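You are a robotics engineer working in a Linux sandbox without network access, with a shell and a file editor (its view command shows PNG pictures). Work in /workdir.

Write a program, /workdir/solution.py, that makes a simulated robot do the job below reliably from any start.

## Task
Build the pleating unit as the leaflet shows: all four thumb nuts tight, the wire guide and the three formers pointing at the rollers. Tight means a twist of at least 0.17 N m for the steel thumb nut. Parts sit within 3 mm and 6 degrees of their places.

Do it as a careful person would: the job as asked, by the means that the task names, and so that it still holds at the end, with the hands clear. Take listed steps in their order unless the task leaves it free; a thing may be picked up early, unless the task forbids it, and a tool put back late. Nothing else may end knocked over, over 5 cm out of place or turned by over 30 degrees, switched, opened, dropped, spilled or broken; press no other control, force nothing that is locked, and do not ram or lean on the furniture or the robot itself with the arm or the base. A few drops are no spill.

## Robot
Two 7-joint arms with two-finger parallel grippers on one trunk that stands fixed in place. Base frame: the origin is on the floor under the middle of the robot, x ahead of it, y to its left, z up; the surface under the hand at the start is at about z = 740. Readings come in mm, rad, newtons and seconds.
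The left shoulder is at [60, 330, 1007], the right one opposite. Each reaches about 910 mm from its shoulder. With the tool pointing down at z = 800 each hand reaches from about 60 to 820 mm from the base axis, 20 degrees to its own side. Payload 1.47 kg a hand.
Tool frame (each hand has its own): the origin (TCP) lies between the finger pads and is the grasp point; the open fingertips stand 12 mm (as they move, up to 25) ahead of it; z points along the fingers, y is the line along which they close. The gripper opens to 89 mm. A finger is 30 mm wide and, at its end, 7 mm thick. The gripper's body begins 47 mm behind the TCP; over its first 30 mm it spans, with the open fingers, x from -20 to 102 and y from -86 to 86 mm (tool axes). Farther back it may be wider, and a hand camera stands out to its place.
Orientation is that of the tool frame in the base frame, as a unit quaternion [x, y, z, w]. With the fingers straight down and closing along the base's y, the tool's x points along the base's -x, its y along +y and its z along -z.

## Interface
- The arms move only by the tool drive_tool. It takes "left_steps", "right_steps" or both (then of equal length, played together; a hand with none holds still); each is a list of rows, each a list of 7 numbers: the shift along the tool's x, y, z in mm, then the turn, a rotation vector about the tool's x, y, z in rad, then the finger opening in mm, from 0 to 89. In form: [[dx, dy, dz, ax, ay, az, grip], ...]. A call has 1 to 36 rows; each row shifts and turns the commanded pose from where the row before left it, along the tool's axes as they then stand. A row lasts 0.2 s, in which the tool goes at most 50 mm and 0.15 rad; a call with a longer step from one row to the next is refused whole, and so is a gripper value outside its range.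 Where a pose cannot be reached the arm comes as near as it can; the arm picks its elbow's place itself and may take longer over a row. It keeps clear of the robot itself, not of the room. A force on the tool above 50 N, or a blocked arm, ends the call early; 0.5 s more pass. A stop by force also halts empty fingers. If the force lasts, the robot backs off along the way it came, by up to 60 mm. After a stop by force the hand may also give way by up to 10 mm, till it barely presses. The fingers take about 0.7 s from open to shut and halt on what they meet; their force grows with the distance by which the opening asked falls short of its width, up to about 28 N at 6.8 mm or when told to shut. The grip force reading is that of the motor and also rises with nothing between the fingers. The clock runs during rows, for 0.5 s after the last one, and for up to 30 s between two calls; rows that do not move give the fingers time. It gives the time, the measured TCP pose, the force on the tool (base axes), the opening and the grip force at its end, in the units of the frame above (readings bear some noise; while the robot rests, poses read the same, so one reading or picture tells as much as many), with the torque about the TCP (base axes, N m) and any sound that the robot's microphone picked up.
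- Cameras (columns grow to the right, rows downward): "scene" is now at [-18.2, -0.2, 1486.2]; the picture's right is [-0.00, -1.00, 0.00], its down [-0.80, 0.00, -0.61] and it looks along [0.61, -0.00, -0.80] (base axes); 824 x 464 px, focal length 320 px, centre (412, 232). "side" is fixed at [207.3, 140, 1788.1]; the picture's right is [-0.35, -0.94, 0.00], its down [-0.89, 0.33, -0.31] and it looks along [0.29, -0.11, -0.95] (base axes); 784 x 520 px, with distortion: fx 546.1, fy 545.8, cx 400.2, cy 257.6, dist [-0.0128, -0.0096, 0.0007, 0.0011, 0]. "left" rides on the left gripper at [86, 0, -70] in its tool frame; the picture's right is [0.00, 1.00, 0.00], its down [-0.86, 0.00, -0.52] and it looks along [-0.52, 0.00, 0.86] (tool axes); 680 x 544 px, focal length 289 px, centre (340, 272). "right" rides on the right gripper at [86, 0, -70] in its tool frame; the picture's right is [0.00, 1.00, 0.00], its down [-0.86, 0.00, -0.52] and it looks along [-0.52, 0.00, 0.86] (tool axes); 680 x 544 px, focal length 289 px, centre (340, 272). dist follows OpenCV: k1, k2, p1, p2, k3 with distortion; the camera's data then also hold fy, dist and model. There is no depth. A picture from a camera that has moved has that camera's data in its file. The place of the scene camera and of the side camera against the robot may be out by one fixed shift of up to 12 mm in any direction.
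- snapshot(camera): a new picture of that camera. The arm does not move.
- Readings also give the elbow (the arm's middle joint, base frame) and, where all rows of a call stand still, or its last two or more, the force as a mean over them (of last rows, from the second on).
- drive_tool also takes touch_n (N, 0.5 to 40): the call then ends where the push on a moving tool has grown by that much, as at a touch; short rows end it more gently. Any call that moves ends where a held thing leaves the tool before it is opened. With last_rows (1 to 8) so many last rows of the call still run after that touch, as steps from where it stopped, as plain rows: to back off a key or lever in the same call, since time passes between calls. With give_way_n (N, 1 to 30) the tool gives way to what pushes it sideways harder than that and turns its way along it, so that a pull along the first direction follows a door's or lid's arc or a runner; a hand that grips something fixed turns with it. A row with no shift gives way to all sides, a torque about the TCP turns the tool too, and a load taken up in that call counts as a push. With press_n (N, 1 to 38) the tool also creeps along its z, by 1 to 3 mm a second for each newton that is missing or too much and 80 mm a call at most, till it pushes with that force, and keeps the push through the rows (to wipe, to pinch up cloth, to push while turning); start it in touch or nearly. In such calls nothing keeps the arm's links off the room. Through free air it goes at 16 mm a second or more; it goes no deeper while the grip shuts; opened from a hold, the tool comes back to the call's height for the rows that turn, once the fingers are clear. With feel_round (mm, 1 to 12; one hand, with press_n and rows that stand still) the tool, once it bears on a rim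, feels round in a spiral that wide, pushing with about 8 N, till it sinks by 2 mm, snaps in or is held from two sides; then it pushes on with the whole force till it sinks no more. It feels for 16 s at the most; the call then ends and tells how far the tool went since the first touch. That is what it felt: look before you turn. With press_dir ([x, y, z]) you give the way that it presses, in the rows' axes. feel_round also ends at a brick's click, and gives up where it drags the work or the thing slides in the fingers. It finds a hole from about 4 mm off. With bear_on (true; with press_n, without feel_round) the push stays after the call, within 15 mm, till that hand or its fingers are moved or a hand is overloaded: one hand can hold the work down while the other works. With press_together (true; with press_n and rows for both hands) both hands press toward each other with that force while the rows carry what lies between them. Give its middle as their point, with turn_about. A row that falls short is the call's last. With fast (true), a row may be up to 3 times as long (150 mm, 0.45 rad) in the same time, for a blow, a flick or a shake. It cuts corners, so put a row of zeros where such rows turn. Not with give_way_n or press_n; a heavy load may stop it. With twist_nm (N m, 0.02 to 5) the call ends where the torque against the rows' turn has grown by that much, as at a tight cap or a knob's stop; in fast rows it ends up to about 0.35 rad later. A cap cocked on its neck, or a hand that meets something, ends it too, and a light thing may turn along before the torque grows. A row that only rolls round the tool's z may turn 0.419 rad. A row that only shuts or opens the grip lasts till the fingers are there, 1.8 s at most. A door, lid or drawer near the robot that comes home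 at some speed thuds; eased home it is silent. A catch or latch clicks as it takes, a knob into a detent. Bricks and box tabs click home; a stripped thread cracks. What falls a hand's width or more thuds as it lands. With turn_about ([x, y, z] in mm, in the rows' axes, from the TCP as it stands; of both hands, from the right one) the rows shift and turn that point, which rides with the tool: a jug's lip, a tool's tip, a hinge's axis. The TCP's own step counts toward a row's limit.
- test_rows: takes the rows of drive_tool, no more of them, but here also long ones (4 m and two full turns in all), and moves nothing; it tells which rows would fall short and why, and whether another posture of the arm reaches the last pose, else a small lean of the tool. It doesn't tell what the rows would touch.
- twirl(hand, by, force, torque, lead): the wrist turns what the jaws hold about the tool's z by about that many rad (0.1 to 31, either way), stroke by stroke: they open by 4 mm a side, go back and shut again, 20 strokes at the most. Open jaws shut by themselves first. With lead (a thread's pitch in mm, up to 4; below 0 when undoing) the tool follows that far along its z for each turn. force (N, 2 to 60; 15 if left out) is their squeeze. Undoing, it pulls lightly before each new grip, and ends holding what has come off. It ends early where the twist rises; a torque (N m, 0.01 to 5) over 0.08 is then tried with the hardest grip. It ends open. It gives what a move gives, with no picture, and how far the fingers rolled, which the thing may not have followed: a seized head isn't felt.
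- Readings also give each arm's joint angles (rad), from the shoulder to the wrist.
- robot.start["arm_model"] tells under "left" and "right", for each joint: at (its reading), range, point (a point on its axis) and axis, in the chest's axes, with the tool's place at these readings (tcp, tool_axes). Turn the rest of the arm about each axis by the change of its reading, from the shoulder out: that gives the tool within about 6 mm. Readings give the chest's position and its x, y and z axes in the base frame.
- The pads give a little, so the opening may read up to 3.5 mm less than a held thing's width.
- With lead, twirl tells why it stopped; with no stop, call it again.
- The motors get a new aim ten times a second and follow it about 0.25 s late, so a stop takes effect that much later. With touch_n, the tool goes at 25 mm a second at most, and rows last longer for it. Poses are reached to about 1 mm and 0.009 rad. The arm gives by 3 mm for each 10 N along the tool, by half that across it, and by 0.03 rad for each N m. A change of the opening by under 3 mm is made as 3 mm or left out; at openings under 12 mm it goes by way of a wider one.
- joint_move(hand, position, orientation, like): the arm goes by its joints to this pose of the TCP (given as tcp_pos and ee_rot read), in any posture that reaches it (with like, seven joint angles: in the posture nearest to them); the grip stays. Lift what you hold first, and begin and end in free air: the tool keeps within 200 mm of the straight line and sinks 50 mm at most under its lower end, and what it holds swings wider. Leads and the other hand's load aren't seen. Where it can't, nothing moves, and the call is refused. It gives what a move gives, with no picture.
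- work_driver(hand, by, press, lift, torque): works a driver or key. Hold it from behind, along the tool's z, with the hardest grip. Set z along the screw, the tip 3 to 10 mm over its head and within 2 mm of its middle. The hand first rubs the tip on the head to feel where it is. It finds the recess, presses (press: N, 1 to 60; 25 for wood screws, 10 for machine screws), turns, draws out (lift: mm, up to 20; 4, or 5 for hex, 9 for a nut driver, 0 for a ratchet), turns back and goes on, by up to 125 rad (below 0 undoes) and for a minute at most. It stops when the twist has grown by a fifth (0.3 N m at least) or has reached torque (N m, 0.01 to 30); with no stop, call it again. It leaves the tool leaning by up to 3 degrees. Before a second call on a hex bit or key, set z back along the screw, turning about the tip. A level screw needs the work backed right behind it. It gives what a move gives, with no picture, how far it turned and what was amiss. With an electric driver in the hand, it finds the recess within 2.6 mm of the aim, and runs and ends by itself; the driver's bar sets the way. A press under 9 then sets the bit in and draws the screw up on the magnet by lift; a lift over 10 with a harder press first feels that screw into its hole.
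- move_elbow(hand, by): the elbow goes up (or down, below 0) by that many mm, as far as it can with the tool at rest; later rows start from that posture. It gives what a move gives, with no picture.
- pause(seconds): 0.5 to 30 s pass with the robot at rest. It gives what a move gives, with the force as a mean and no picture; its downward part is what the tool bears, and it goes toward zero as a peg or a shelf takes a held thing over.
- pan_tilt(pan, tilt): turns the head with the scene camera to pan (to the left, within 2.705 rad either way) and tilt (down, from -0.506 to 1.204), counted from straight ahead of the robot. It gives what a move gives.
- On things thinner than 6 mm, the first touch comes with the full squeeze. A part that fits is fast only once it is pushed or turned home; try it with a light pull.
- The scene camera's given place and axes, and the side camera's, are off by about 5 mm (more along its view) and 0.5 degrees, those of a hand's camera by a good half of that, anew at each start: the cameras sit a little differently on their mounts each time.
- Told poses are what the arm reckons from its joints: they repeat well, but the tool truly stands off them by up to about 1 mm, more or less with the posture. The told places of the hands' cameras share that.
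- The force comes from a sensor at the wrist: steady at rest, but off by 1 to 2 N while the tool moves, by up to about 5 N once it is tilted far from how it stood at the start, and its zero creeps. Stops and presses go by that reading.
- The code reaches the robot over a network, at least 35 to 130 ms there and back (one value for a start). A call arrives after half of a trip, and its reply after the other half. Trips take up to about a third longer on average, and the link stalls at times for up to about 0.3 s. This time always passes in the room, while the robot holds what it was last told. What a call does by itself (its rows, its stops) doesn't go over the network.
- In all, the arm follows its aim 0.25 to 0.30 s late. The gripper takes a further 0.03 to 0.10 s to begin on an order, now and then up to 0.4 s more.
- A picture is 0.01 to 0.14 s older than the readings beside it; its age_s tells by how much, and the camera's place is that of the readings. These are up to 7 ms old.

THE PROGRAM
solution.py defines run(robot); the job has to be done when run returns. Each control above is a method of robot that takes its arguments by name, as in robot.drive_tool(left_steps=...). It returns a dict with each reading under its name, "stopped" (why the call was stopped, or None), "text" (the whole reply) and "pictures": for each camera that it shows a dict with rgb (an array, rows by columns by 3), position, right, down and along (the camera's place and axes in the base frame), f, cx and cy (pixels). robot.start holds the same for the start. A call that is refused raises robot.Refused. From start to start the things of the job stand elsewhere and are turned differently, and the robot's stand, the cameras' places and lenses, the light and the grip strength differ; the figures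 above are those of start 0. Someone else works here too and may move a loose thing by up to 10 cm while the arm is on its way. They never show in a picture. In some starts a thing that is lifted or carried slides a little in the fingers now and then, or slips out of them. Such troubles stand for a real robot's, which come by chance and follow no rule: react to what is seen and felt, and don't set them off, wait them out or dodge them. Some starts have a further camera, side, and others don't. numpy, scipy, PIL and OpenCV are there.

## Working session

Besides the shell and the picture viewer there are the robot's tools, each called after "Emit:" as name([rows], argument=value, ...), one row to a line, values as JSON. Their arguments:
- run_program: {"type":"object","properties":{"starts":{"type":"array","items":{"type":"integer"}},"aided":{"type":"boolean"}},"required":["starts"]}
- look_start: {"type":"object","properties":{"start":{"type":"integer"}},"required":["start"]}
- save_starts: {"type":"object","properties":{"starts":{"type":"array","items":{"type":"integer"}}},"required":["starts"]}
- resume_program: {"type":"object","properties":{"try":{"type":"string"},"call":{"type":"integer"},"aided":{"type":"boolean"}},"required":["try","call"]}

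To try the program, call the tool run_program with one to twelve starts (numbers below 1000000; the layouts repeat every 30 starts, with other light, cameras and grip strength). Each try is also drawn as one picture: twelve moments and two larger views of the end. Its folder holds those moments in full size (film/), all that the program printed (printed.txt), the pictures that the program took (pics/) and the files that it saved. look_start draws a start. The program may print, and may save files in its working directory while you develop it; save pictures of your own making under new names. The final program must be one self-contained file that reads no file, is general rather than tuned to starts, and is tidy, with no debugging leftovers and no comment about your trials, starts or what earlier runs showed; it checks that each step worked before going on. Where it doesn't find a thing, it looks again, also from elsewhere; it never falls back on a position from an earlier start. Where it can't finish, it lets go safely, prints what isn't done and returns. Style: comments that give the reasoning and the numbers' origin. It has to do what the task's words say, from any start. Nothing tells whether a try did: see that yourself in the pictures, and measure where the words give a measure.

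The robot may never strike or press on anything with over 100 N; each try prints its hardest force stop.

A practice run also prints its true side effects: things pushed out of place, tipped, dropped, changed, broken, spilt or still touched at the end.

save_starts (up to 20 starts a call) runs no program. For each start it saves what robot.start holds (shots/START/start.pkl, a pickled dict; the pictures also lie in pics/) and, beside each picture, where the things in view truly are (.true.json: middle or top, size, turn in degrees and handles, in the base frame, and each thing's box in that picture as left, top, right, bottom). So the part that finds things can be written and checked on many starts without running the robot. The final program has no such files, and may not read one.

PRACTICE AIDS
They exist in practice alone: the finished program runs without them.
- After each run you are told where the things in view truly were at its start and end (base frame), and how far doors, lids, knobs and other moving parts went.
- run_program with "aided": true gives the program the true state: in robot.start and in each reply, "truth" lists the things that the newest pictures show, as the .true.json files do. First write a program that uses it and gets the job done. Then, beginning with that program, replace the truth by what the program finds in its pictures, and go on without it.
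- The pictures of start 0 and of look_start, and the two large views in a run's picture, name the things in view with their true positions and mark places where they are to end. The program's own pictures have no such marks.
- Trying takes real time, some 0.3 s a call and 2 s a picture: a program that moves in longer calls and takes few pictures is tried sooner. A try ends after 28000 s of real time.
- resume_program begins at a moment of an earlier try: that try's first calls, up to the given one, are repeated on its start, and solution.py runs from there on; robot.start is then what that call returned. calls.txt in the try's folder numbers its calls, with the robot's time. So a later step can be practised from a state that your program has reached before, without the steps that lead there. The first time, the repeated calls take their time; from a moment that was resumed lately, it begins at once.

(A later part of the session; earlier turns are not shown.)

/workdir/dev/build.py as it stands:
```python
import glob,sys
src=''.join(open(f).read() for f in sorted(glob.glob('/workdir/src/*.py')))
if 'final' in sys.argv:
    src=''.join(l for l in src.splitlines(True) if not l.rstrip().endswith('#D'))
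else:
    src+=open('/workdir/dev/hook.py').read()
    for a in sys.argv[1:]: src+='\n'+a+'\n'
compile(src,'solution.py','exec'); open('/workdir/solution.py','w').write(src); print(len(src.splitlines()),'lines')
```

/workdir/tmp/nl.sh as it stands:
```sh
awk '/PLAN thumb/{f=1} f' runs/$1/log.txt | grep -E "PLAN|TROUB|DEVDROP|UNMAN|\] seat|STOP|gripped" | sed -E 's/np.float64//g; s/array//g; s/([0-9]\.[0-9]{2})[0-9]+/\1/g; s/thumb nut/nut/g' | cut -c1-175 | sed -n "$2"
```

Emit:
run_program(starts=[151,152,153,157,159,162,165,168], aided=true)

```text
start 151: the program ran to its end; ended at 315 s after 195 calls; force stops 0; side effects: none; picture: runs/027_start151/film.png
truly, at the start (base frame, mm): gold saddle middle [459.0, 315.0, 751.0], turned 48.0 degrees; gold saddle middle [357.0, -177.0, 751.0], turned 21.0 degrees; bare metal roller middle [685.0, 320.0, 764.0], turned -66.0 degrees; black saddle middle [389.0, 58.0, 756.0], turned 90.0 degrees; black saddle middle [420.0, -253.0, 756.0], turned 24.0 degrees; red rubber roller middle [747.0, 347.0, 764.0], turned -66.0 degrees; blue saddle middle [561.0, 186.0, 748.0], turned -111.0 degrees; blue saddle middle [670.0, -196.0, 748.0], turned 137.0 degrees; orange wire guide middle [740.0, -325.0, 761.0], turned 73.0 degrees; yellow pleat former middle [730.0, -106.0, 758.0], turned 27.0 degrees; green pleat former middle [634.0, -352.0, 756.0], turned -21.0 degrees; purple pleat former middle [773.0, -265.0, 755.0], turned -95.0 degrees; steel thumb nut middle [594.0, -174.0, 747.0], turned -169.0 degrees; steel thumb nut middle [474.0, -131.0, 747.0], turned -32.0 degrees; steel thumb nut middle [550.0, -254.0, 747.0], turned 69.0 degrees; steel thumb nut middle [543.0, -409.0, 747.0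], turned 161.0 degrees
truly, at the end (base frame, mm): gold saddle middle [638.0, -112.0, 765.0], turned -90.0 degrees; gold saddle middle [638.0, 112.0, 765.0], turned 90.0 degrees; bare metal roller middle [638.0, 0.0, 775.0], turned -90.0 degrees; black saddle middle [638.0, 113.0, 792.0], turned 90.0 degrees; black saddle middle [639.0, -112.0, 792.0], turned 90.0 degrees; red rubber roller middle [638.0, 2.0, 808.0], turned -90.0 degrees; blue saddle middle [561.0, 186.0, 748.0], turned -111.0 degrees; blue saddle middle [670.0, -196.0, 748.0], turned 137.0 degrees; orange wire guide middle [740.0, -325.0, 761.0], turned 73.0 degrees; yellow pleat former middle [730.0, -106.0, 758.0], turned 27.0 degrees; green pleat former middle [634.0, -352.0, 756.0], turned -21.0 degrees; purple pleat former middle [773.0, -265.0, 755.0], turned -95.0 degrees; steel thumb nut middle [594.0, -174.0, 747.0], turned -169.0 degrees; steel thumb nut middle [474.0, -131.0, 747.0], turned -32.0 degrees; steel thumb nut middle [550.0, -254.0, 747.0], turned 69.0 degrees; steel thumb nut middle [543.0, -409.0, 747.0], turned 161.0 degrees

start 152: the program ran to its end; ended at 841 s after 456 calls; force stops 0; side effects: none; picture: runs/027_start152/film.png
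truly, at the start (base frame, mm): gold saddle middle [354.0, 83.0, 751.0], turned -94.0 degrees; gold saddle middle [435.0, 90.0, 751.0], turned 151.0 degrees; bare metal roller middle [606.0, 302.0, 764.0], turned -99.0 degrees; black saddle middle [778.0, 329.0, 756.0], turned 152.0 degrees; black saddle middle [507.0, -489.0, 756.0], turned -52.0 degrees; red rubber roller middle [673.0, 291.0, 764.0], turned -99.0 degrees; blue saddle middle [441.0, 336.0, 748.0], turned 39.0 degrees; blue saddle middle [435.0, -203.0, 748.0], turned -50.0 degrees; orange wire guide middle [810.0, -302.0, 761.0], turned -49.0 degrees; yellow pleat former middle [766.0, -2.0, 758.0], turned 29.0 degrees; green pleat former middle [625.0, -359.0, 756.0], turned 110.0 degrees; purple pleat former middle [749.0, -166.0, 755.0], turned -177.0 degrees; steel thumb nut middle [519.0, -205.0, 747.0], turned -59.0 degrees; steel thumb nut middle [664.0, -214.0, 747.0], turned 129.0 degrees; steel thumb nut middle [675.0, -288.0, 747.0], turned 52.0 degrees; steel thumb nut middle [498.0, -324.0, 747.0], turned 1.0 degrees
truly, at the end (base frame, mm): gold saddle middle [638.0, 113.0, 765.0], turned -89.0 degrees; gold saddle middle [638.0, -112.0, 765.0], turned 90.0 degrees; bare metal roller middle [638.0, 0.0, 775.0], turned 90.0 degrees; black saddle middle [638.0, 113.0, 792.0], turned 90.0 degrees; black saddle middle [638.0, -112.0, 792.0], turned -90.0 degrees; red rubber roller middle [638.0, 0.0, 808.0], turned -90.0 degrees; blue saddle middle [441.0, 336.0, 748.0], turned 39.0 degrees; blue saddle middle [435.0, -203.0, 748.0], turned -50.0 degrees; orange wire guide middle [810.0, -302.0, 761.0], turned -49.0 degrees; yellow pleat former middle [766.0, -2.0, 758.0], turned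 29.0 degrees; green pleat former middle [625.0, -359.0, 756.0], turned 110.0 degrees; purple pleat former middle [749.0, -166.0, 755.0], turned -177.0 degrees; steel thumb nut middle [519.0, -205.0, 747.0], turned -59.0 degrees; steel thumb nut middle [664.0, -214.0, 747.0], turned 129.0 degrees; steel thumb nut middle [675.0, -288.0, 747.0], turned 52.0 degrees; steel thumb nut middle [498.0, -324.0, 747.0], turned 1.0 degrees

start 153: the program ran to its end; ended at 488 s after 292 calls; force stops 0; side effects: none; picture: runs/027_start153/film.png
truly, at the start (base frame, mm): gold saddle middle [594.0, 379.0, 751.0], turned -23.0 degrees; gold saddle middle [629.0, -291.0, 751.0], turned 98.0 degrees; bare metal roller middle [680.0, 457.0, 764.0], turned -78.0 degrees; black saddle middle [493.0, 445.0, 756.0], turned -140.0 degrees; black saddle middle [369.0, 27.0, 756.0], turned 47.0 degrees; red rubber roller middle [746.0, 471.0, 764.0], turned -78.0 degrees; blue saddle middle [441.0, 233.0, 748.0], turned -5.0 degrees; blue saddle middle [432.0, -77.0, 748.0], turned -114.0 degrees; orange wire guide middle [698.0, -171.0, 761.0], turned -88.0 degrees; yellow pleat former middle [610.0, -100.0, 758.0], turned 80.0 degrees; green pleat former middle [586.0, -161.0, 756.0], turned -75.0 degrees; purple pleat former middle [695.0, -102.0, 755.0], turned -107.0 degrees; steel thumb nut middle [487.0, 32.0, 747.0], turned 21.0 degrees; steel thumb nut middle [604.0, -43.0, 747.0], turned -54.0 degrees; steel thumb nut middle [523.0, -49.0, 747.0], turned 162.0 degrees; steel thumb nut middle [497.0, -211.0, 747.0], turned -179.0 degrees
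truly, at the end (base frame, mm): gold saddle middle [638.0, 262.0, 765.0], turned -90.0 degrees; gold saddle middle [638.0, 38.0, 765.0], turned 90.0 degrees; bare metal roller middle [638.0, 150.0, 775.0], turned 90.0 degrees; black saddle middle [638.0, 263.0, 792.0], turned -90.0 degrees; black saddle middle [638.0, 38.0, 792.0], turned 90.0 degrees; red rubber roller middle [638.0, 150.0, 808.0], turned -90.0 degrees; blue saddle middle [441.0, 233.0, 748.0], turned -5.0 degrees; blue saddle middle [432.0, -77.0, 748.0], turned -114.0 degrees; orange wire guide middle [698.0, -171.0, 761.0], turned -88.0 degrees; yellow pleat former middle [610.0, -100.0, 758.0], turned 80.0 degrees; green pleat former middle [586.0, -161.0, 756.0], turned -75.0 degrees; purple pleat former middle [695.0, -102.0, 755.0], turned -107.0 degrees; steel thumb nut middle [487.0, 32.0, 747.0], turned 21.0 degrees; steel thumb nut middle [604.0, -43.0, 747.0], turned -54.0 degrees; steel thumb nut middle [523.0, -49.0, 747.0], turned 162.0 degrees; steel thumb nut middle [497.0, -211.0, 747.0], turned -179.0 degrees

start 157: the program ran to its end; ended at 395 s after 238 calls; force stops 0; side effects: none; picture: runs/027_start157/film.png
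truly, at the start (base frame, mm): gold saddle middle [399.0, 412.0, 751.0], turned 8.0 degrees; gold saddle middle [481.0, -286.0, 751.0], turned -130.0 degrees; bare metal roller middle [701.0, 380.0, 764.0], turned -84.0 degrees; black saddle middle [637.0, 443.0, 756.0], turned 4.0 degrees; black saddle middle [438.0, -55.0, 756.0], turned 96.0 degrees; red rubber roller middle [769.0, 387.0, 764.0], turned -84.0 degrees; blue saddle middle [481.0, 329.0, 748.0], turned 88.0 degrees; blue saddle middle [733.0, 54.0, 748.0], turned -171.0 degrees; orange wire guide middle [612.0, -241.0, 761.0], turned 102.0 degrees; yellow pleat former middle [747.0, -57.0, 758.0], turned 118.0 degrees; green pleat former middle [764.0, -297.0, 756.0], turned -124.0 degrees; purple pleat former middle [760.0, -189.0, 755.0], turned -31.0 degrees; steel thumb nut middle [653.0, -118.0, 747.0], turned -91.0 degrees; steel thumb nut middle [568.0, -74.0, 747.0], turned -57.0 degrees; steel thumb nut middle [551.0, -185.0, 747.0], turned -76.0 degrees; steel thumb nut middle [620.0, -167.0, 747.0], turned 126.0 degrees
truly, at the end (base frame, mm): gold saddle middle [638.0, 212.0, 765.0], turned 90.0 degrees; gold saddle middle [638.0, -12.0, 765.0], turned -90.0 degrees; bare metal roller middle [638.0, 101.0, 775.0], turned 90.0 degrees; black saddle middle [638.0, 212.0, 792.0], turned -90.0 degrees; black saddle middle [639.0, -12.0, 792.0], turned 90.0 degrees; red rubber roller middle [638.0, 101.0, 808.0], turned -90.0 degrees; blue saddle middle [481.0, 329.0, 748.0], turned 88.0 degrees; blue saddle middle [733.0, 54.0, 748.0], turned -171.0 degrees; orange wire guide middle [612.0, -241.0, 761.0], turned 102.0 degrees; yellow pleat former middle [747.0, -57.0, 758.0],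 turned 118.0 degrees; green pleat former middle [764.0, -297.0, 756.0], turned -124.0 degrees; purple pleat former middle [760.0, -189.0, 755.0], turned -31.0 degrees; steel thumb nut middle [653.0, -118.0, 747.0], turned -91.0 degrees; steel thumb nut middle [568.0, -74.0, 747.0], turned -57.0 degrees; steel thumb nut middle [551.0, -185.0, 747.0], turned -76.0 degrees; steel thumb nut middle [620.0, -167.0, 747.0], turned 126.0 degrees

start 159: the program ran to its end; ended at 745 s after 381 calls; force stops 0; side effects: pleat rollb was dropped, not set down; pleat rolla was dropped, not set down; picture: runs/027_start159/film.png
truly, at the start (base frame, mm): gold saddle middle [545.0, 362.0, 751.0], turned -56.0 degrees; gold saddle middle [808.0, -14.0, 751.0], turned -167.0 degrees; bare metal roller middle [724.0, 377.0, 764.0], turned -66.0 degrees; black saddle middle [610.0, 282.0, 756.0], turned 168.0 degrees; black saddle middle [857.0, -374.0, 756.0], turned -121.0 degrees; red rubber roller middle [786.0, 405.0, 764.0], turned -66.0 degrees; blue saddle middle [480.0, 267.0, 748.0], turned 149.0 degrees; blue saddle middle [455.0, -307.0, 748.0], turned 141.0 degrees; orange wire guide middle [753.0, -277.0, 761.0], turned -117.0 degrees; yellow pleat former middle [681.0, -145.0, 758.0], turned 14.0 degrees; green pleat former middle [718.0, -375.0, 756.0], turned -93.0 degrees; purple pleat former middle [776.0, -206.0, 755.0], turned 70.0 degrees; steel thumb nut middle [550.0, -136.0, 747.0], turned -164.0 degrees; steel thumb nut middle [527.0, -59.0, 747.0], turned -76.0 degrees; steel thumb nut middle [523.0, -286.0, 747.0], turned 56.0 degrees; steel thumb nut middle [618.0, -317.0, 747.0], turned -105.0 degrees
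truly, at the end (base frame, mm): gold saddle middle [689.0, 163.0, 765.0], turned -90.0 degrees; gold saddle middle [689.0, -62.0, 765.0], turned -90.0 degrees; bare metal roller middle [688.0, 51.0, 775.0], turned -90.0 degrees; black saddle middle [689.0, 162.0, 792.0], turned 89.0 degrees; black saddle middle [689.0, -61.0, 792.0], turned -90.0 degrees; red rubber roller middle [646.0, 31.0, 774.0], turned -97.0 degrees; blue saddle middle [480.0, 267.0, 748.0], turned 149.0 degrees; blue saddle middle [455.0, -307.0, 748.0], turned 141.0 degrees; orange wire guide middle [753.0, -277.0, 761.0], turned -117.0 degrees; yellow pleat former middle [681.0, -145.0, 758.0], turned 14.0 degrees; green pleat former middle [718.0, -375.0, 756.0], turned -93.0 degrees; purple pleat former middle [776.0, -206.0, 755.0], turned 70.0 degrees; steel thumb nut middle [550.0, -136.0, 747.0], turned -164.0 degrees; steel thumb nut middle [316.0, -154.0, 751.0], turned -85.0 degrees; steel thumb nut middle [523.0, -286.0, 747.0], turned 56.0 degrees; steel thumb nut middle [618.0, -317.0, 747.0], turned -105.0 degrees
Not finished: there is no way to take hold of the red roller where it lies. Not fitted: red roller.

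start 162: the program ran to its end; ended at 860 s after 515 calls; force stops 0; side effects: pleat rolla was dropped, not set down; pleat rollb was dropped, not set down; picture: runs/027_start162/film.png
truly, at the start (base frame, mm): gold saddle middle [468.0, 171.0, 751.0], turned 135.0 degrees; gold saddle middle [398.0, -11.0, 751.0], turned 6.0 degrees; bare metal roller middle [637.0, 377.0, 764.0], turned -86.0 degrees; black saddle middle [462.0, 272.0, 756.0], turned 157.0 degrees; black saddle middle [449.0, -169.0, 756.0], turned 100.0 degrees; red rubber roller middle [705.0, 382.0, 764.0], turned -86.0 degrees; blue saddle middle [880.0, 283.0, 748.0], turned 79.0 degrees; blue saddle middle [530.0, -347.0, 748.0], turned 82.0 degrees; orange wire guide middle [598.0, -220.0, 761.0], turned -109.0 degrees; yellow pleat former middle [747.0, -8.0, 758.0], turned -31.0 degrees; green pleat former middle [738.0, -350.0, 756.0], turned 61.0 degrees; purple pleat former middle [728.0, -114.0, 755.0], turned -120.0 degrees; steel thumb nut middle [666.0, -145.0, 747.0], turned 175.0 degrees; steel thumb nut middle [680.0, -207.0, 747.0], turned 173.0 degrees; steel thumb nut middle [496.0, -262.0, 747.0], turned -107.0 degrees; steel thumb nut middle [647.0, -377.0, 747.0], turned 70.0 degrees
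truly, at the end (base frame, mm): gold saddle middle [638.0, -62.0, 765.0], turned -90.0 degrees; gold saddle middle [638.0, 162.0, 765.0], turned 90.0 degrees; bare metal roller middle [638.0, 51.0, 775.0], turned -90.0 degrees; black saddle middle [638.0, 162.0, 792.0], turned 90.0 degrees; black saddle middle [638.0, -62.0, 792.0], turned 90.0 degrees; red rubber roller middle [638.0, 50.0, 808.0], turned -90.0 degrees; blue saddle middle [880.0, 283.0, 748.0], turned 79.0 degrees; blue saddle middle [530.0, -347.0, 748.0], turned 82.0 degrees; orange wire guide middle [598.0, -220.0, 761.0], turned -109.0 degrees; yellow pleat former middle [747.0, -8.0, 758.0], turned -31.0 degrees; green pleat former middle [738.0, -350.0, 756.0], turned 61.0 degrees; purple pleat former middle [728.0, -114.0, 755.0], turned -120.0 degrees; steel thumb nut middle [666.0, -145.0, 747.0], turned 175.0 degrees; steel thumb nut middle [680.0, -207.0, 747.0], turned 173.0 degrees; steel thumb nut middle [496.0, -262.0, 747.0], turned -107.0 degrees; steel thumb nut middle [647.0, -377.0, 747.0], turned 70.0 degrees

start 165: the program ran to its end; ended at 750 s after 445 calls; force stops 0; side effects: pleat rollb was dropped, not set down; pleat rolla was dropped, not set down; picture: runs/027_start165/film.png
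truly, at the start (base frame, mm): gold saddle middle [733.0, 179.0, 751.0], turned 159.0 degrees; gold saddle middle [536.0, 260.0, 751.0], turned 100.0 degrees; bare metal roller middle [670.0, 443.0, 764.0], turned -85.0 degrees; black saddle middle [383.0, 176.0, 756.0], turned 169.0 degrees; black saddle middle [433.0, 63.0, 756.0], turned 101.0 degrees; red rubber roller middle [738.0, 449.0, 764.0], turned -85.0 degrees; blue saddle middle [512.0, 451.0, 748.0], turned 56.0 degrees; blue saddle middle [531.0, -234.0, 748.0], turned 31.0 degrees; orange wire guide middle [680.0, -223.0, 761.0], turned -180.0 degrees; yellow pleat former middle [759.0, -86.0, 758.0], turned -78.0 degrees; green pleat former middle [780.0, -359.0, 756.0], turned -176.0 degrees; purple pleat former middle [793.0, -137.0, 755.0], turned -91.0 degrees; steel thumb nut middle [580.0, -81.0, 747.0], turned 67.0 degrees; steel thumb nut middle [559.0, -145.0, 747.0], turned 131.0 degrees; steel thumb nut middle [619.0, -186.0, 747.0], turned 95.0 degrees; steel thumb nut middle [607.0, -332.0, 747.0], turned -167.0 degrees
truly, at the end (base frame, mm): gold saddle middle [638.0, -12.0, 765.0], turned 90.0 degrees; gold saddle middle [638.0, 213.0, 765.0], turned 90.0 degrees; bare metal roller middle [638.0, 101.0, 775.0], turned 90.0 degrees; black saddle middle [638.0, -12.0, 792.0], turned 90.0 degrees; black saddle middle [638.0, 212.0, 792.0], turned 90.0 degrees; red rubber roller middle [637.0, 101.0, 808.0], turned -90.0 degrees; blue saddle middle [512.0, 451.0, 748.0], turned 56.0 degrees; blue saddle middle [531.0, -234.0, 748.0], turned 31.0 degrees; orange wire guide middle [680.0, -223.0, 761.0], turned -180.0 degrees; yellow pleat former middle [759.0, -86.0, 758.0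], turned -78.0 degrees; green pleat former middle [780.0, -359.0, 756.0], turned -176.0 degrees; purple pleat former middle [793.0, -137.0, 755.0], turned -91.0 degrees; steel thumb nut middle [580.0, -81.0, 747.0], turned 67.0 degrees; steel thumb nut middle [559.0, -145.0, 747.0], turned 131.0 degrees; steel thumb nut middle [619.0, -186.0, 747.0], turned 95.0 degrees; steel thumb nut middle [607.0, -332.0, 747.0], turned -167.0 degrees

start 168: the program ran to its end; ended at 478 s after 280 calls; force stops 0; side effects: none; picture: runs/027_start168/film.png
truly, at the start (base frame, mm): gold saddle middle [891.0, 244.0, 751.0], turned -146.0 degrees; gold saddle middle [470.0, -280.0, 751.0], turned -99.0 degrees; bare metal roller middle [623.0, 282.0, 764.0], turned -105.0 degrees; black saddle middle [753.0, 45.0, 756.0], turned -88.0 degrees; black saddle middle [475.0, -348.0, 756.0], turned 35.0 degrees; red rubber roller middle [688.0, 264.0, 764.0], turned -105.0 degrees; blue saddle middle [524.0, 266.0, 748.0], turned 174.0 degrees; blue saddle middle [451.0, -8.0, 748.0], turned 169.0 degrees; orange wire guide middle [645.0, -341.0, 761.0], turned -24.0 degrees; yellow pleat former middle [722.0, -190.0, 758.0], turned -171.0 degrees; green pleat former middle [721.0, -445.0, 756.0], turned -139.0 degrees; purple pleat former middle [728.0, -302.0, 755.0], turned -89.0 degrees; steel thumb nut middle [479.0, -133.0, 747.0], turned -72.0 degrees; steel thumb nut middle [559.0, -221.0, 747.0], turned 110.0 degrees; steel thumb nut middle [634.0, -243.0, 747.0], turned 47.0 degrees; steel thumb nut middle [391.0, -413.0, 747.0], turned 91.0 degrees
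truly, at the end (base frame, mm): gold saddle middle [639.0, 62.0, 765.0], turned -90.0 degrees; gold saddle middle [638.0, -161.0, 765.0], turned -90.0 degrees; bare metal roller middle [639.0, -51.0, 775.0], turned 90.0 degrees; black saddle middle [639.0, 61.0, 792.0], turned -90.0 degrees; black saddle middle [638.0, -162.0, 792.0], turned 90.0 degrees; red rubber roller middle [638.0, -49.0, 808.0], turned -90.0 degrees; blue saddle middle [524.0, 266.0, 748.0], turned 174.0 degrees; blue saddle middle [451.0, -8.0, 748.0], turned 169.0 degrees; orange wire guide middle [645.0, -341.0, 761.0], turned -24.0 degrees; yellow pleat former middle [722.0, -190.0, 758.0], turned -171.0 degrees; green pleat former middle [721.0, -445.0, 756.0], turned -139.0 degrees; purple pleat former middle [728.0, -302.0, 755.0], turned -89.0 degrees; steel thumb nut middle [479.0, -133.0, 747.0], turned -72.0 degrees; steel thumb nut middle [559.0, -221.0, 747.0], turned 110.0 degrees; steel thumb nut middle [634.0, -243.0, 747.0], turned 47.0 degrees; steel thumb nut middle [391.0, -413.0, 747.0], turned 91.0 degrees
```

```bash
cd /workdir && for d in runs/027_*; do echo "== $d"; grep -E "PLAN (red|bare)|TROUB|NOPLAN|UNMAN|STOP|DEVDROP|seat (red|bare)" $d/log.txt | grep -v "dev drop" | sed -E 's/np.float64//g; s/array//g; s/([0-9]\.[0-9]{2})[0-9]+/\1/g; s/ roller//g; s/ G \[[^]]*\]//; s/\| est.*//; s/^\[([0-9]+) t=[0-9]+\]/\1/; s/ turns / t/; s/\.0,/,/g; s/ drop 0(\.0)?$//' | cut -c1-112 | awk '/NOPLAN/{n++; if(n>3)next} {print}'; done | head -170
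```

```text
== runs/027_start151
92 PLAN bare [684. 321. 764.] t0.0 q 0.82 left w 32.0 open 50.0 lean 0.0 cost 0.54 -> bare
117 seat bare [ 0.27  0.09 -0.33] -0.28 0.85 
168 PLAN red [747. 347. 764.] t0.0 q 0.87 left w 32.0 open 50.0 lean 0.0 cost 0.55 -> red
193 seat red [0.23 0.17 2.43] 3.79 0.78 
== runs/027_start152
91 PLAN bare [606. 301. 764.] t0.0 q 0.92 left w 32.0 open 50.0 lean 0.0 cost 0.59 -> bare
103 DEVDROP [635.9  14.8 904.7] [([648, 24, 781.0], 97, 72)]
109 PLAN bare [647.  41. 769.] t0.0 q 0.73 left w 32.0 open 50.0 lean 0.0 cost 0.52 -> bare
119 TROUBLE the fingers did not close properly on the bare
122 PLAN bare [646.  40. 769.] t0.0 q 0.73 right w 32.0 open 50.0 lean 0.0 cost 0.67 -> bare
127 PLAN bare [648.  23. 780.] t0.5 q 0.76 left w 32.0 open 50.0 lean 7.74 cost 0.92 -> bare
156 seat bare [-0.05  0.55 -0.83] 0.09 0.91 
207 PLAN red [673. 291. 764.] t0.0 q 0.91 left w 32.0 open 50.0 lean 0.0 cost 0.59 -> red
219 DEVDROP [649.   93.  904.6] [([642, 95, 821.0], 117, 38)]
225 NOPLAN [(([649., 124., 769.]), (0.0), False, (0.64))]
231 NOPLAN [(([641., 116., 804.]), (0.0), True, (0.74))]
292 NOPLAN [(([643.,  98., 813.]), (0.5), True, (0.85))]
346 PLAN red [643.  98. 817.] t0.5 q 0.91 right w 32.0 open 43.0 lean 61.44 cost 8.97 -> [360.  12. 779.]
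369 PLAN red [366.  17. 756.] t0.0 q 0.85 right w 32.0 open 50.0 lean 0.0 cost 0.4 -> red
381 DEVDROP [370.4  17.3 905.2] [([372, 13, 756.0], 61, 72)]
387 PLAN red [373.  12. 756.] t0.0 q 0.9 left w 32.0 open 50.0 lean 0.0 cost 0.56 -> red
402 DEVDROP [372.2  11.7 904.8] [([375, 11, 756.0], 60, 83)]
408 PLAN red [375.  11. 756.] t0.0 q 0.88 right w 32.0 open 50.0 lean 3.75 cost 0.6 -> red
422 DEVDROP [382.8   5.9 904.1] [([379, 10, 756.0], 61, 44)]
428 PLAN red [379.  10. 756.] t0.0 q 0.9 left w 32.0 open 50.0 lean 0.0 cost 0.65 -> red
453 seat red [-0.04 -0.46  0.53] 1.45 0.88 
== runs/027_start153
96 PLAN bare [680. 456. 764.] t0.0 q 0.83 left w 32.0 open 50.0 lean 0.0 cost 0.6 -> bare
108 DEVDROP [654.9 269.3 904.8] [([688, 330, 756.0], -68, 83)]
114 PLAN bare [688. 329. 756.] t0.0 q 0.85 left w 32.0 open 50.0 lean 0.0 cost 0.55 -> bare
126 DEVDROP [687.5 330.5 905.6] [([693, 338, 756.0], -60, 156)]
132 PLAN bare [693. 338. 756.] t0.0 q 0.92 left w 32.0 open 50.0 lean 0.0 cost 0.68 -> bare
146 DEVDROP [638.6 151.5 904.7] [([638, 150, 775.0], 90, 109)]
152 PLAN bare [638. 151. 775.] t0.0 q 0.97 left w 32.0 open 50.0 lean 1.14 cost 0.62 -> bare
174 seat bare [-0.08  2.2  -0.78] 0.01 0.9 
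184 STOP drive_tool stopped in row 5 (left hand): the held thing left the tool; the commanded pose is now the me
184 TROUBLE the black saddle slipped out of the fingers
238 PLAN red [747. 470. 764.] t0.0 q 0.91 left w 32.0 open 50.0 lean 0.0 cost 0.6 -> red
253 DEVDROP [645.9 172.8 905.5] [([665, 196, 796.0], -63, 28)]
259 PLAN red [663. 189. 806.] t0.5 q 0.74 left w 32.0 open 50.0 lean 1.28 cost 1.68 -> red
263 PLAN red [666. 193. 799.] t0.5 q 0.86 left w 32.0 open 39.0 lean 6.54 cost 2.74 -> red
267 PLAN red [666. 194. 798.] t0.5 q 0.89 left w 32.0 open 50.0 lean 16.84 cost 2.87 -> red
290 seat red [-0.05 -0.08 -0.57] 0.14 0.9 
== runs/027_start157
78 TROUBLE the fingers did not close properly on the gold saddle
107 PLAN bare [701. 381. 764.] t0.0 q 0.81 left w 32.0 open 50.0 lean 0.0 cost 0.6 -> bare
119 DEVDROP [700.2 378.4 904.8] [([701, 378, 764.0], -84, 22)]
125 PLAN bare [701. 378. 764.] t0.0 q 0.86 left w 32.0 open 50.0 lean 0.0 cost 0.61 -> bare
161 seat bare [ 0.45  0.73 -0.59] -0.31 0.91 
214 PLAN red [768. 388. 764.] t0.0 q 0.88 left w 32.0 open 50.0 lean 3.75 cost 1.12 -> red
236 seat red [0.43 1.3  0.42] 0.95 0.89 
== runs/027_start159
92 PLAN bare [723. 378. 764.] t0.0 q 0.84 left w 32.0 open 50.0 lean 0.0 cost 0.55 -> bare
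106 DEVDROP [719.5 337.1 904.9] [([742, 347, 763.0], -63, 67)]
112 PLAN bare [742. 348. 764.] t0.0 q 0.85 left w 32.0 open 39.0 lean 16.73 cost 2.61 -> bare
116 PLAN bare [743. 347. 764.] t0.0 q 0.81 left w 32.0 open 39.0 lean 15.0 cost 2.85 -> bare
120 PLAN bare [744. 345. 756.] t0.0 q 0.84 left w 32.0 open 39.0 lean 22.5 cost 6.88 -> [384.  75. 779.]
141 PLAN bare [391.  71. 756.] t0.0 q 0.84 left w 32.0 open 50.0 lean 0.0 cost 0.39 -> bare
153 DEVDROP [554.4  59.6 904.3] [([444, 0, 756.0], -51, 15)]
159 PLAN bare [445.   1. 756.] t0.0 q 0.84 left w 32.0 open 50.0 lean 0.0 cost 0.4 -> bare
181 seat bare [ 0.28  1.3  -0.5 ] 0.45 0.91 
231 PLAN red [786. 404. 764.] t0.0 q 0.9 left w 32.0 open 50.0 lean 7.5 cost 1.27 -> red
246 DEVDROP [709.4 135.5 905.1] [([816, 187, 756.0], -75, 35)]
252 PLAN red [817. 187. 756.] t0.0 q 0.89 left w 32.0 open 43.0 lean 13.49 cost 2.66 -> red
264 DEVDROP [736.3 125.6 905.2] [([781, 178, 756.0], -76, 106)]
270 PLAN red [781. 179. 756.] t0.0 q 0.9 left w 32.0 open 39.0 lean 30.21 cost 4.04 -> [412.  80. 776.]
291 PLAN red [418.  69. 756.] t0.0 q 0.88 left w 32.0 open 50.0 lean 0.0 cost 0.43 -> red
306 DEVDROP [620.3  55.2 904.8] [([284, -43, 756.0], -68, 15)]
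323 PLAN red [284. -43. 756.] t0.0 q 0.93 left w 32.0 open 50.0 lean 0.0 cost 0.39 -> red
337 DEVDROP [636.5  38.2 904.5] [([646, 31, 774.0], -97, 136)]
343 NOPLAN [(([649.,  49., 769.]), (0.0), False, (0.71))]
346 NOPLAN [(([648.,  37., 769.]), (0.0), False, (0.81))]
349 NOPLAN [(([646.,  34., 769.]), (0.0), False, (0.84))]
== runs/027_start162
54 STOP drive_tool stopped in row 5 (right hand): the held thing left the tool; the commanded pose is now the me
54 TROUBLE the gold saddle slipped out of the fingers
121 STOP drive_tool stopped in row 8 (right hand): the held thing left the tool; the commanded pose is now the m
124 TROUBLE the right gold saddle is not in its place
158 PLAN bare [637. 377. 764.] t0.0 q 0.79 left w 32.0 open 50.0 lean 0.0 cost 0.6 -> bare
168 STOP drive_tool stopped in row 5 (left hand): the held thing left the tool; the commanded pose is now the me
168 TROUBLE the bare slipped out of the fingers
175 PLAN bare [638. 377. 762.] t0.0 q 0.85 left w 32.0 open 50.0 lean 6.36 cost 0.94 -> bare
187 DEVDROP [622.6 376.8 905.1] [([649, 377, 764.0], -84, 48)]
193 PLAN bare [649. 378. 764.] t0.0 q 0.83 left w 32.0 open 50.0 lean 0.0 cost 0.6 -> bare
216 seat bare [ 0.64  0.68 -0.29] -0.23 0.91 
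228 STOP drive_tool stopped in row 5 (right hand): the held thing left the tool; the commanded pose is now the m
228 TROUBLE the black saddle slipped out of the fingers
285 PLAN red [715. 383. 764.] t0.0 q 0.87 left w 32.0 open 50.0 lean 0.0 cost 0.6 -> red
297 DEVDROP [688.9 271.8 904.5] [([607, 305, 764.0], -63, 130)]
303 PLAN red [607. 305. 756.] t0.0 q 0.85 left w 32.0 open 39.0 lean 20.14 cost 6.09 -> [362.  46. 778.]
324 PLAN red [365.  47. 756.] t0.0 q 0.84 left w 32.0 open 50.0 lean 0.0 cost 0.4 -> red
336 DEVDROP [365.4  45.7 905.1] [([364, 46, 756.0], -30, 114)]
342 PLAN red [365.  45. 756.] t0.0 q 0.87 right w 32.0 open 50.0 lean 0.0 cost 0.58 -> red
356 DEVDROP [439.   46.4 904.4] [([435, 46, 759.0], -1, 120)]
362 PLAN red [434.  45. 756.] t0.0 q 0.85 left w 32.0 open 50.0 lean 0.0 cost 0.46 -> red
376 DEVDROP [483.7  46.7 904.6] [([461, -3, 764.0], -2, 94)]
401 PLAN red [462.  14. 786.] t0.0 q 0.73 left w 32.0 open 50.0 lean 5.2 cost 0.74 -> red
432 PLAN red [462.  -0. 772.] t0.5 q 0.85 left w 32.0 open 50.0 lean 8.89 cost 0.95 -> red
445 PLAN red [458.  -8. 779.] t0.5 q 0.76 right w 32.0 open 50.0 lean 6.3 cost 1.21 -> red
450 PLAN red [461.  -3. 764.] t0.0 q 0.83 right w 32.0 open 50.0 lean 0.0 cost 0.48 -> red
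487 PLAN red [460.  -4. 761.] t0.5 q 0.91 left w 32.0 open 50.0 lean 7.33 cost 0.86 -> red
513 seat red [ 0.13 -0.76  1.3 ] 2.0 0.82 
== runs/027_start165
92 PLAN bare [670. 445. 764.] t0.0 q 0.79 left w 32.0 open 50.0 lean 0.0 cost 0.59 -> bare
104 DEVDROP [663.8 376.9 905.3] [([681, 398, 765.0], -56, 18)]
111 PLAN bare [682. 398. 764.] t0.0 q 0.75 left w 32.0 open 39.0 lean 8.38 cost 5.49 -> [339. -95. 778.]
132 PLAN bare [340. -98. 756.] t0.0 q 0.78 left w 32.0 open 50.0 lean 0.0 cost 0.38 -> bare
144 DEVDROP [339.7 -98.4 904.6] [([339, -101, 756.0], -60, 13)]
150 PLAN bare [ 340. -100.  756.] t0.0 q 0.81 right w 32.0 open 50.0 lean 7.5 cost 1.35 -> bare
164 DEVDROP [329.7 -86.  904.8] [([331, -87, 756.0], -61, 11)]
170 PLAN bare [330. -86. 756.] t0.0 q 0.8 left w 32.0 open 50.0 lean 0.0 cost 0.38 -> bare
184 DEVDROP [470.3  -1.1 904.6] [([436, -21, 772.0], -70, 20)]
190 PLAN bare [422.   2. 765.] t0.5 q 0.74 left w 32.0 open 50.0 lean 9.32 cost 0.9 -> bare
195 PLAN bare [432.  -9. 764.] t0.0 q 0.74 left w 32.0 open 50.0 lean 0.0 cost 0.44 -> bare
205 TROUBLE the fingers did not close properly on the bare
208 PLAN bare [436. -22. 764.] t0.0 q 0.66 right w 32.0 open 50.0 lean 7.5 cost 1.33 -> bare
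223 DEVDROP [630.   93.5 905.2] [([635, 97, 780.0], 88, 50)]
230 PLAN bare [635.  98. 774.] t0.0 q 0.81 left w 32.0 open 50.0 lean 0.23 cost 0.67 -> bare
242 TROUBLE the fingers did not close properly on the bare
245 PLAN bare [636.  99. 769.] t0.0 q 0.72 left w 32.0 open 43.0 lean 0.2 cost 0.96 -> bare
259 DEVDROP [636.4  99.2 899.9] [([637, 97, 783.0], 86, 48)]
265 PLAN bare [639.  97. 769.] t0.0 q 0.66 right w 32.0 open 50.0 lean 7.5 cost 1.29 -> bare
279 DEVDROP [637.5  96.8 902.9] [([638, 101, 775.0], 90, 82)]
285 PLAN bare [638. 100. 774.] t0.0 q 0.95 left w 32.0 open 50.0 lean 17.8 cost 1.79 -> bare
299 DEVDROP [635.4 102.1 901.3] [([653, 99, 781.0], 89, 141)]
305 PLAN bare [653. 100. 779.] t0.0 q 0.88 left w 32.0 open 50.0 lean 1.67 cost 0.64 -> bare
330 seat bare [0.1  0.52 0.36] 1.27 0.83 
380 PLAN red [737. 452. 764.] t0.0 q 0.91 left w 32.0 open 50.0 lean 0.0 cost 0.59 -> red
392 DEVDROP [745.6 458.6 905. ] [([744, 455, 764.0], -83, 7)]
399 PLAN red [744. 458. 764.] t0.0 q 0.88 left w 32.0 open 50.0 lean 0.0 cost 0.61 -> red
411 DEVDROP [744.1 456.1 904.8] [([732, 464, 764.0], -71, 82)]
417 PLAN red [732. 465. 756.] t0.0 q 0.88 left w 32.0 open 50.0 lean 0.0 cost 0.58 -> red
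442 seat red [-0.48 -0.44  1.75] 3.13 0.86 
== runs/027_start168
119 PLAN bare [624. 281. 764.] t0.0 q 0.8 left w 32.0 open 50.0 lean 0.0 cost 0.58 -> bare
152 seat bare [ 0.53 -0.73 -1.29] -1.18 0.93 
205 PLAN red [688. 264. 764.] t0.0 q 0.89 left w 32.0 open 50.0 lean 0.0 cost 0.58 -> red
217 DEVDROP [688.1 258.8 904.9] [([673, 246, 768.0], -89, 12)]
223 PLAN red [672. 246. 764.] t0.0 q 0.8 left w 32.0 open 50.0 lean 0.0 cost 0.59 -> red
233 TROUBLE the fingers did not close properly on the red
236 PLAN red [675. 245. 764.] t0.0 q 0.87 left w 32.0 open 50.0 lean 0.0 cost 0.63 -> red
248 DEVDROP [665.1 175.9 905.2] [([726, 240, 757.0], -48, 34)]
255 PLAN red [727. 240. 756.] t0.0 q 0.87 left w 32.0 open 50.0 lean 0.0 cost 0.48 -> red
278 seat red [0.05 0.6  0.9 ] 2.49 0.83 
```

```bash
cd /workdir && python dev/build.py final && wc solution.py && awk 'length>120' solution.py | head; grep -nE 'dbg|DEV_|SKIP_|#D|STOP_AFTER|traceback' solution.py; python -m pyflakes solution.py 2>/dev/null | head; sed -n 1,140p solution.py
```

```text
2143 lines
  2143  14417 109434 solution.py
"""Builds the pleating unit as its leaflet shows.

Order: gold saddles, bare roller, black saddles, red roller, blue saddles, four
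thumb nuts, then the three formers and the wire guide.

All seeing is done with the hand cameras, by laying models of the parts over the
pictures: colour gives a first guess, edges the exact pose. A hole clears its stud by
only half a millimetre, so the cameras are first calibrated on the base plate, and each
part is lined up in one picture that shows both it and the plate. It is lowered by
touch and looked at in its seat before the next one is fetched. A part that has been
moved or has fallen is searched for, and turned upright by setting it down and
gripping it anew.

Units: mm, rad, N, s. Poses are 4 x 4 matrices. Sizes and colours of the things were
measured in hand-camera pictures; figures of the robot come from its description.
"""
import re
from dataclasses import dataclass, field
from functools import lru_cache
from itertools import cycle, islice, product, takewhile

import cv2
import numpy as np
from scipy.optimize import least_squares
from scipy.spatial.transform import Rotation

TABLE = 740.0                # height of the table, from the task's description
SIDES = {"left": 1, "right": -1}
X, Y, Z = np.eye(3)


# ---------------------------------------------------------------- poses

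def pose(at=(0, 0, 0), turn=(0, 0, 0)):
    """A pose from a place and a rotation vector."""
    T = np.eye(4)
    T[:3, :3] = cv2.Rodrigues(np.asarray(turn, float))[0]
    T[:3, 3] = at
    return T


def pose_of_axes(at, x, y, z):
    T = np.eye(4)
    T[:3] = np.column_stack([x, y, z, at])
    return T


def inv(T):
    out = np.eye(4)
    out[:3, :3] = T[:3, :3].T
    out[:3, 3] = -T[:3, 3] @ T[:3, :3]
    return out


def apply(T, points):
    return np.asarray(points, float) @ T[:3, :3].T + T[:3, 3]


def shifted(T, by):
    """The pose moved along the base axes."""
    out = T.copy()
    out[:3, 3] += by
    return out


def at_height(T, z):
    return shifted(T, (z - T[2, 3]) * Z)


def rotvec(T):
    return Rotation.from_matrix(T[:3, :3]).as_rotvec()


def heading(v):
    return np.arctan2(v[1], v[0])


def wrap(turn):
    return (turn + np.pi) % (2 * np.pi) - np.pi


def unit(v):
    return v / (np.linalg.norm(v, axis=-1, keepdims=True) + 1e-12)


def distance(A, B):
    return np.linalg.norm(A[:3, 3] - B[:3, 3])


def angle(A, B):
    return np.arccos(np.clip((np.sum(A[:3, :3] * B[:3, :3]) - 1) / 2, -1, 1))


def downward(at, yaw):
    """Fingers straight down; at yaw 0 the camera is on the robot's side of the hand."""
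    return pose(at, yaw * Z) @ np.diag([-1.0, 1, -1, 1])


# ---------------------------------------------------------------- shapes

# Colour classes of a pixel: BARE is the table, SLATE the base plate, UNSEEN tells nothing.
BARE, RED, ORANGE, AMBER, GREEN, BLUE, PURPLE, BLACK, SLATE, STEEL, UNSEEN = range(1, 12)


def rectangle(x0, x1, y0, y1):
    return np.array([[x0, y0], [x1, y0], [x1, y1], [x0, y1]], float)


def circle(radius, x=0.0, y=0.0, sides=32):
    a = np.arange(sides) * 2 * np.pi / sides
    return np.column_stack([x + radius * np.cos(a), y + radius * np.sin(a)])


@dataclass
class Solid:
    corners: np.ndarray
    planes: np.ndarray       # rows (n, d); inside is where n . p < d
    box: tuple               # pose and half sizes of a box round it
    paint: int


class Shape:
    """Convex prisms for outline and collisions, and points along the edges a camera can see."""

    def __init__(self, step=3.0, long=False):
        self.step = step
        self.long = long         # only its ends tell where it is along its own x
        self.solids, self.holes = [], []
        self.edges = np.zeros((0, 4, 3))   # point, direction, normals of the two faces

    def line(self, a, b, normal, other=None):
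        a, b = np.asarray(a, float), np.asarray(b, float)
        count = max(1, round(np.linalg.norm(b - a) / self.step))
        rows = np.empty((count, 4, 3))
        rows[:, 0] = a + (np.arange(count)[:, None] + 0.5) / count * (b - a)
        rows[:, 1:] = unit(b - a), normal, normal if other is None else other
        self.edges = np.concatenate([self.edges, rows])

    def trace(self, points, normal, closed=True):
        """A line drawn on a face."""
```

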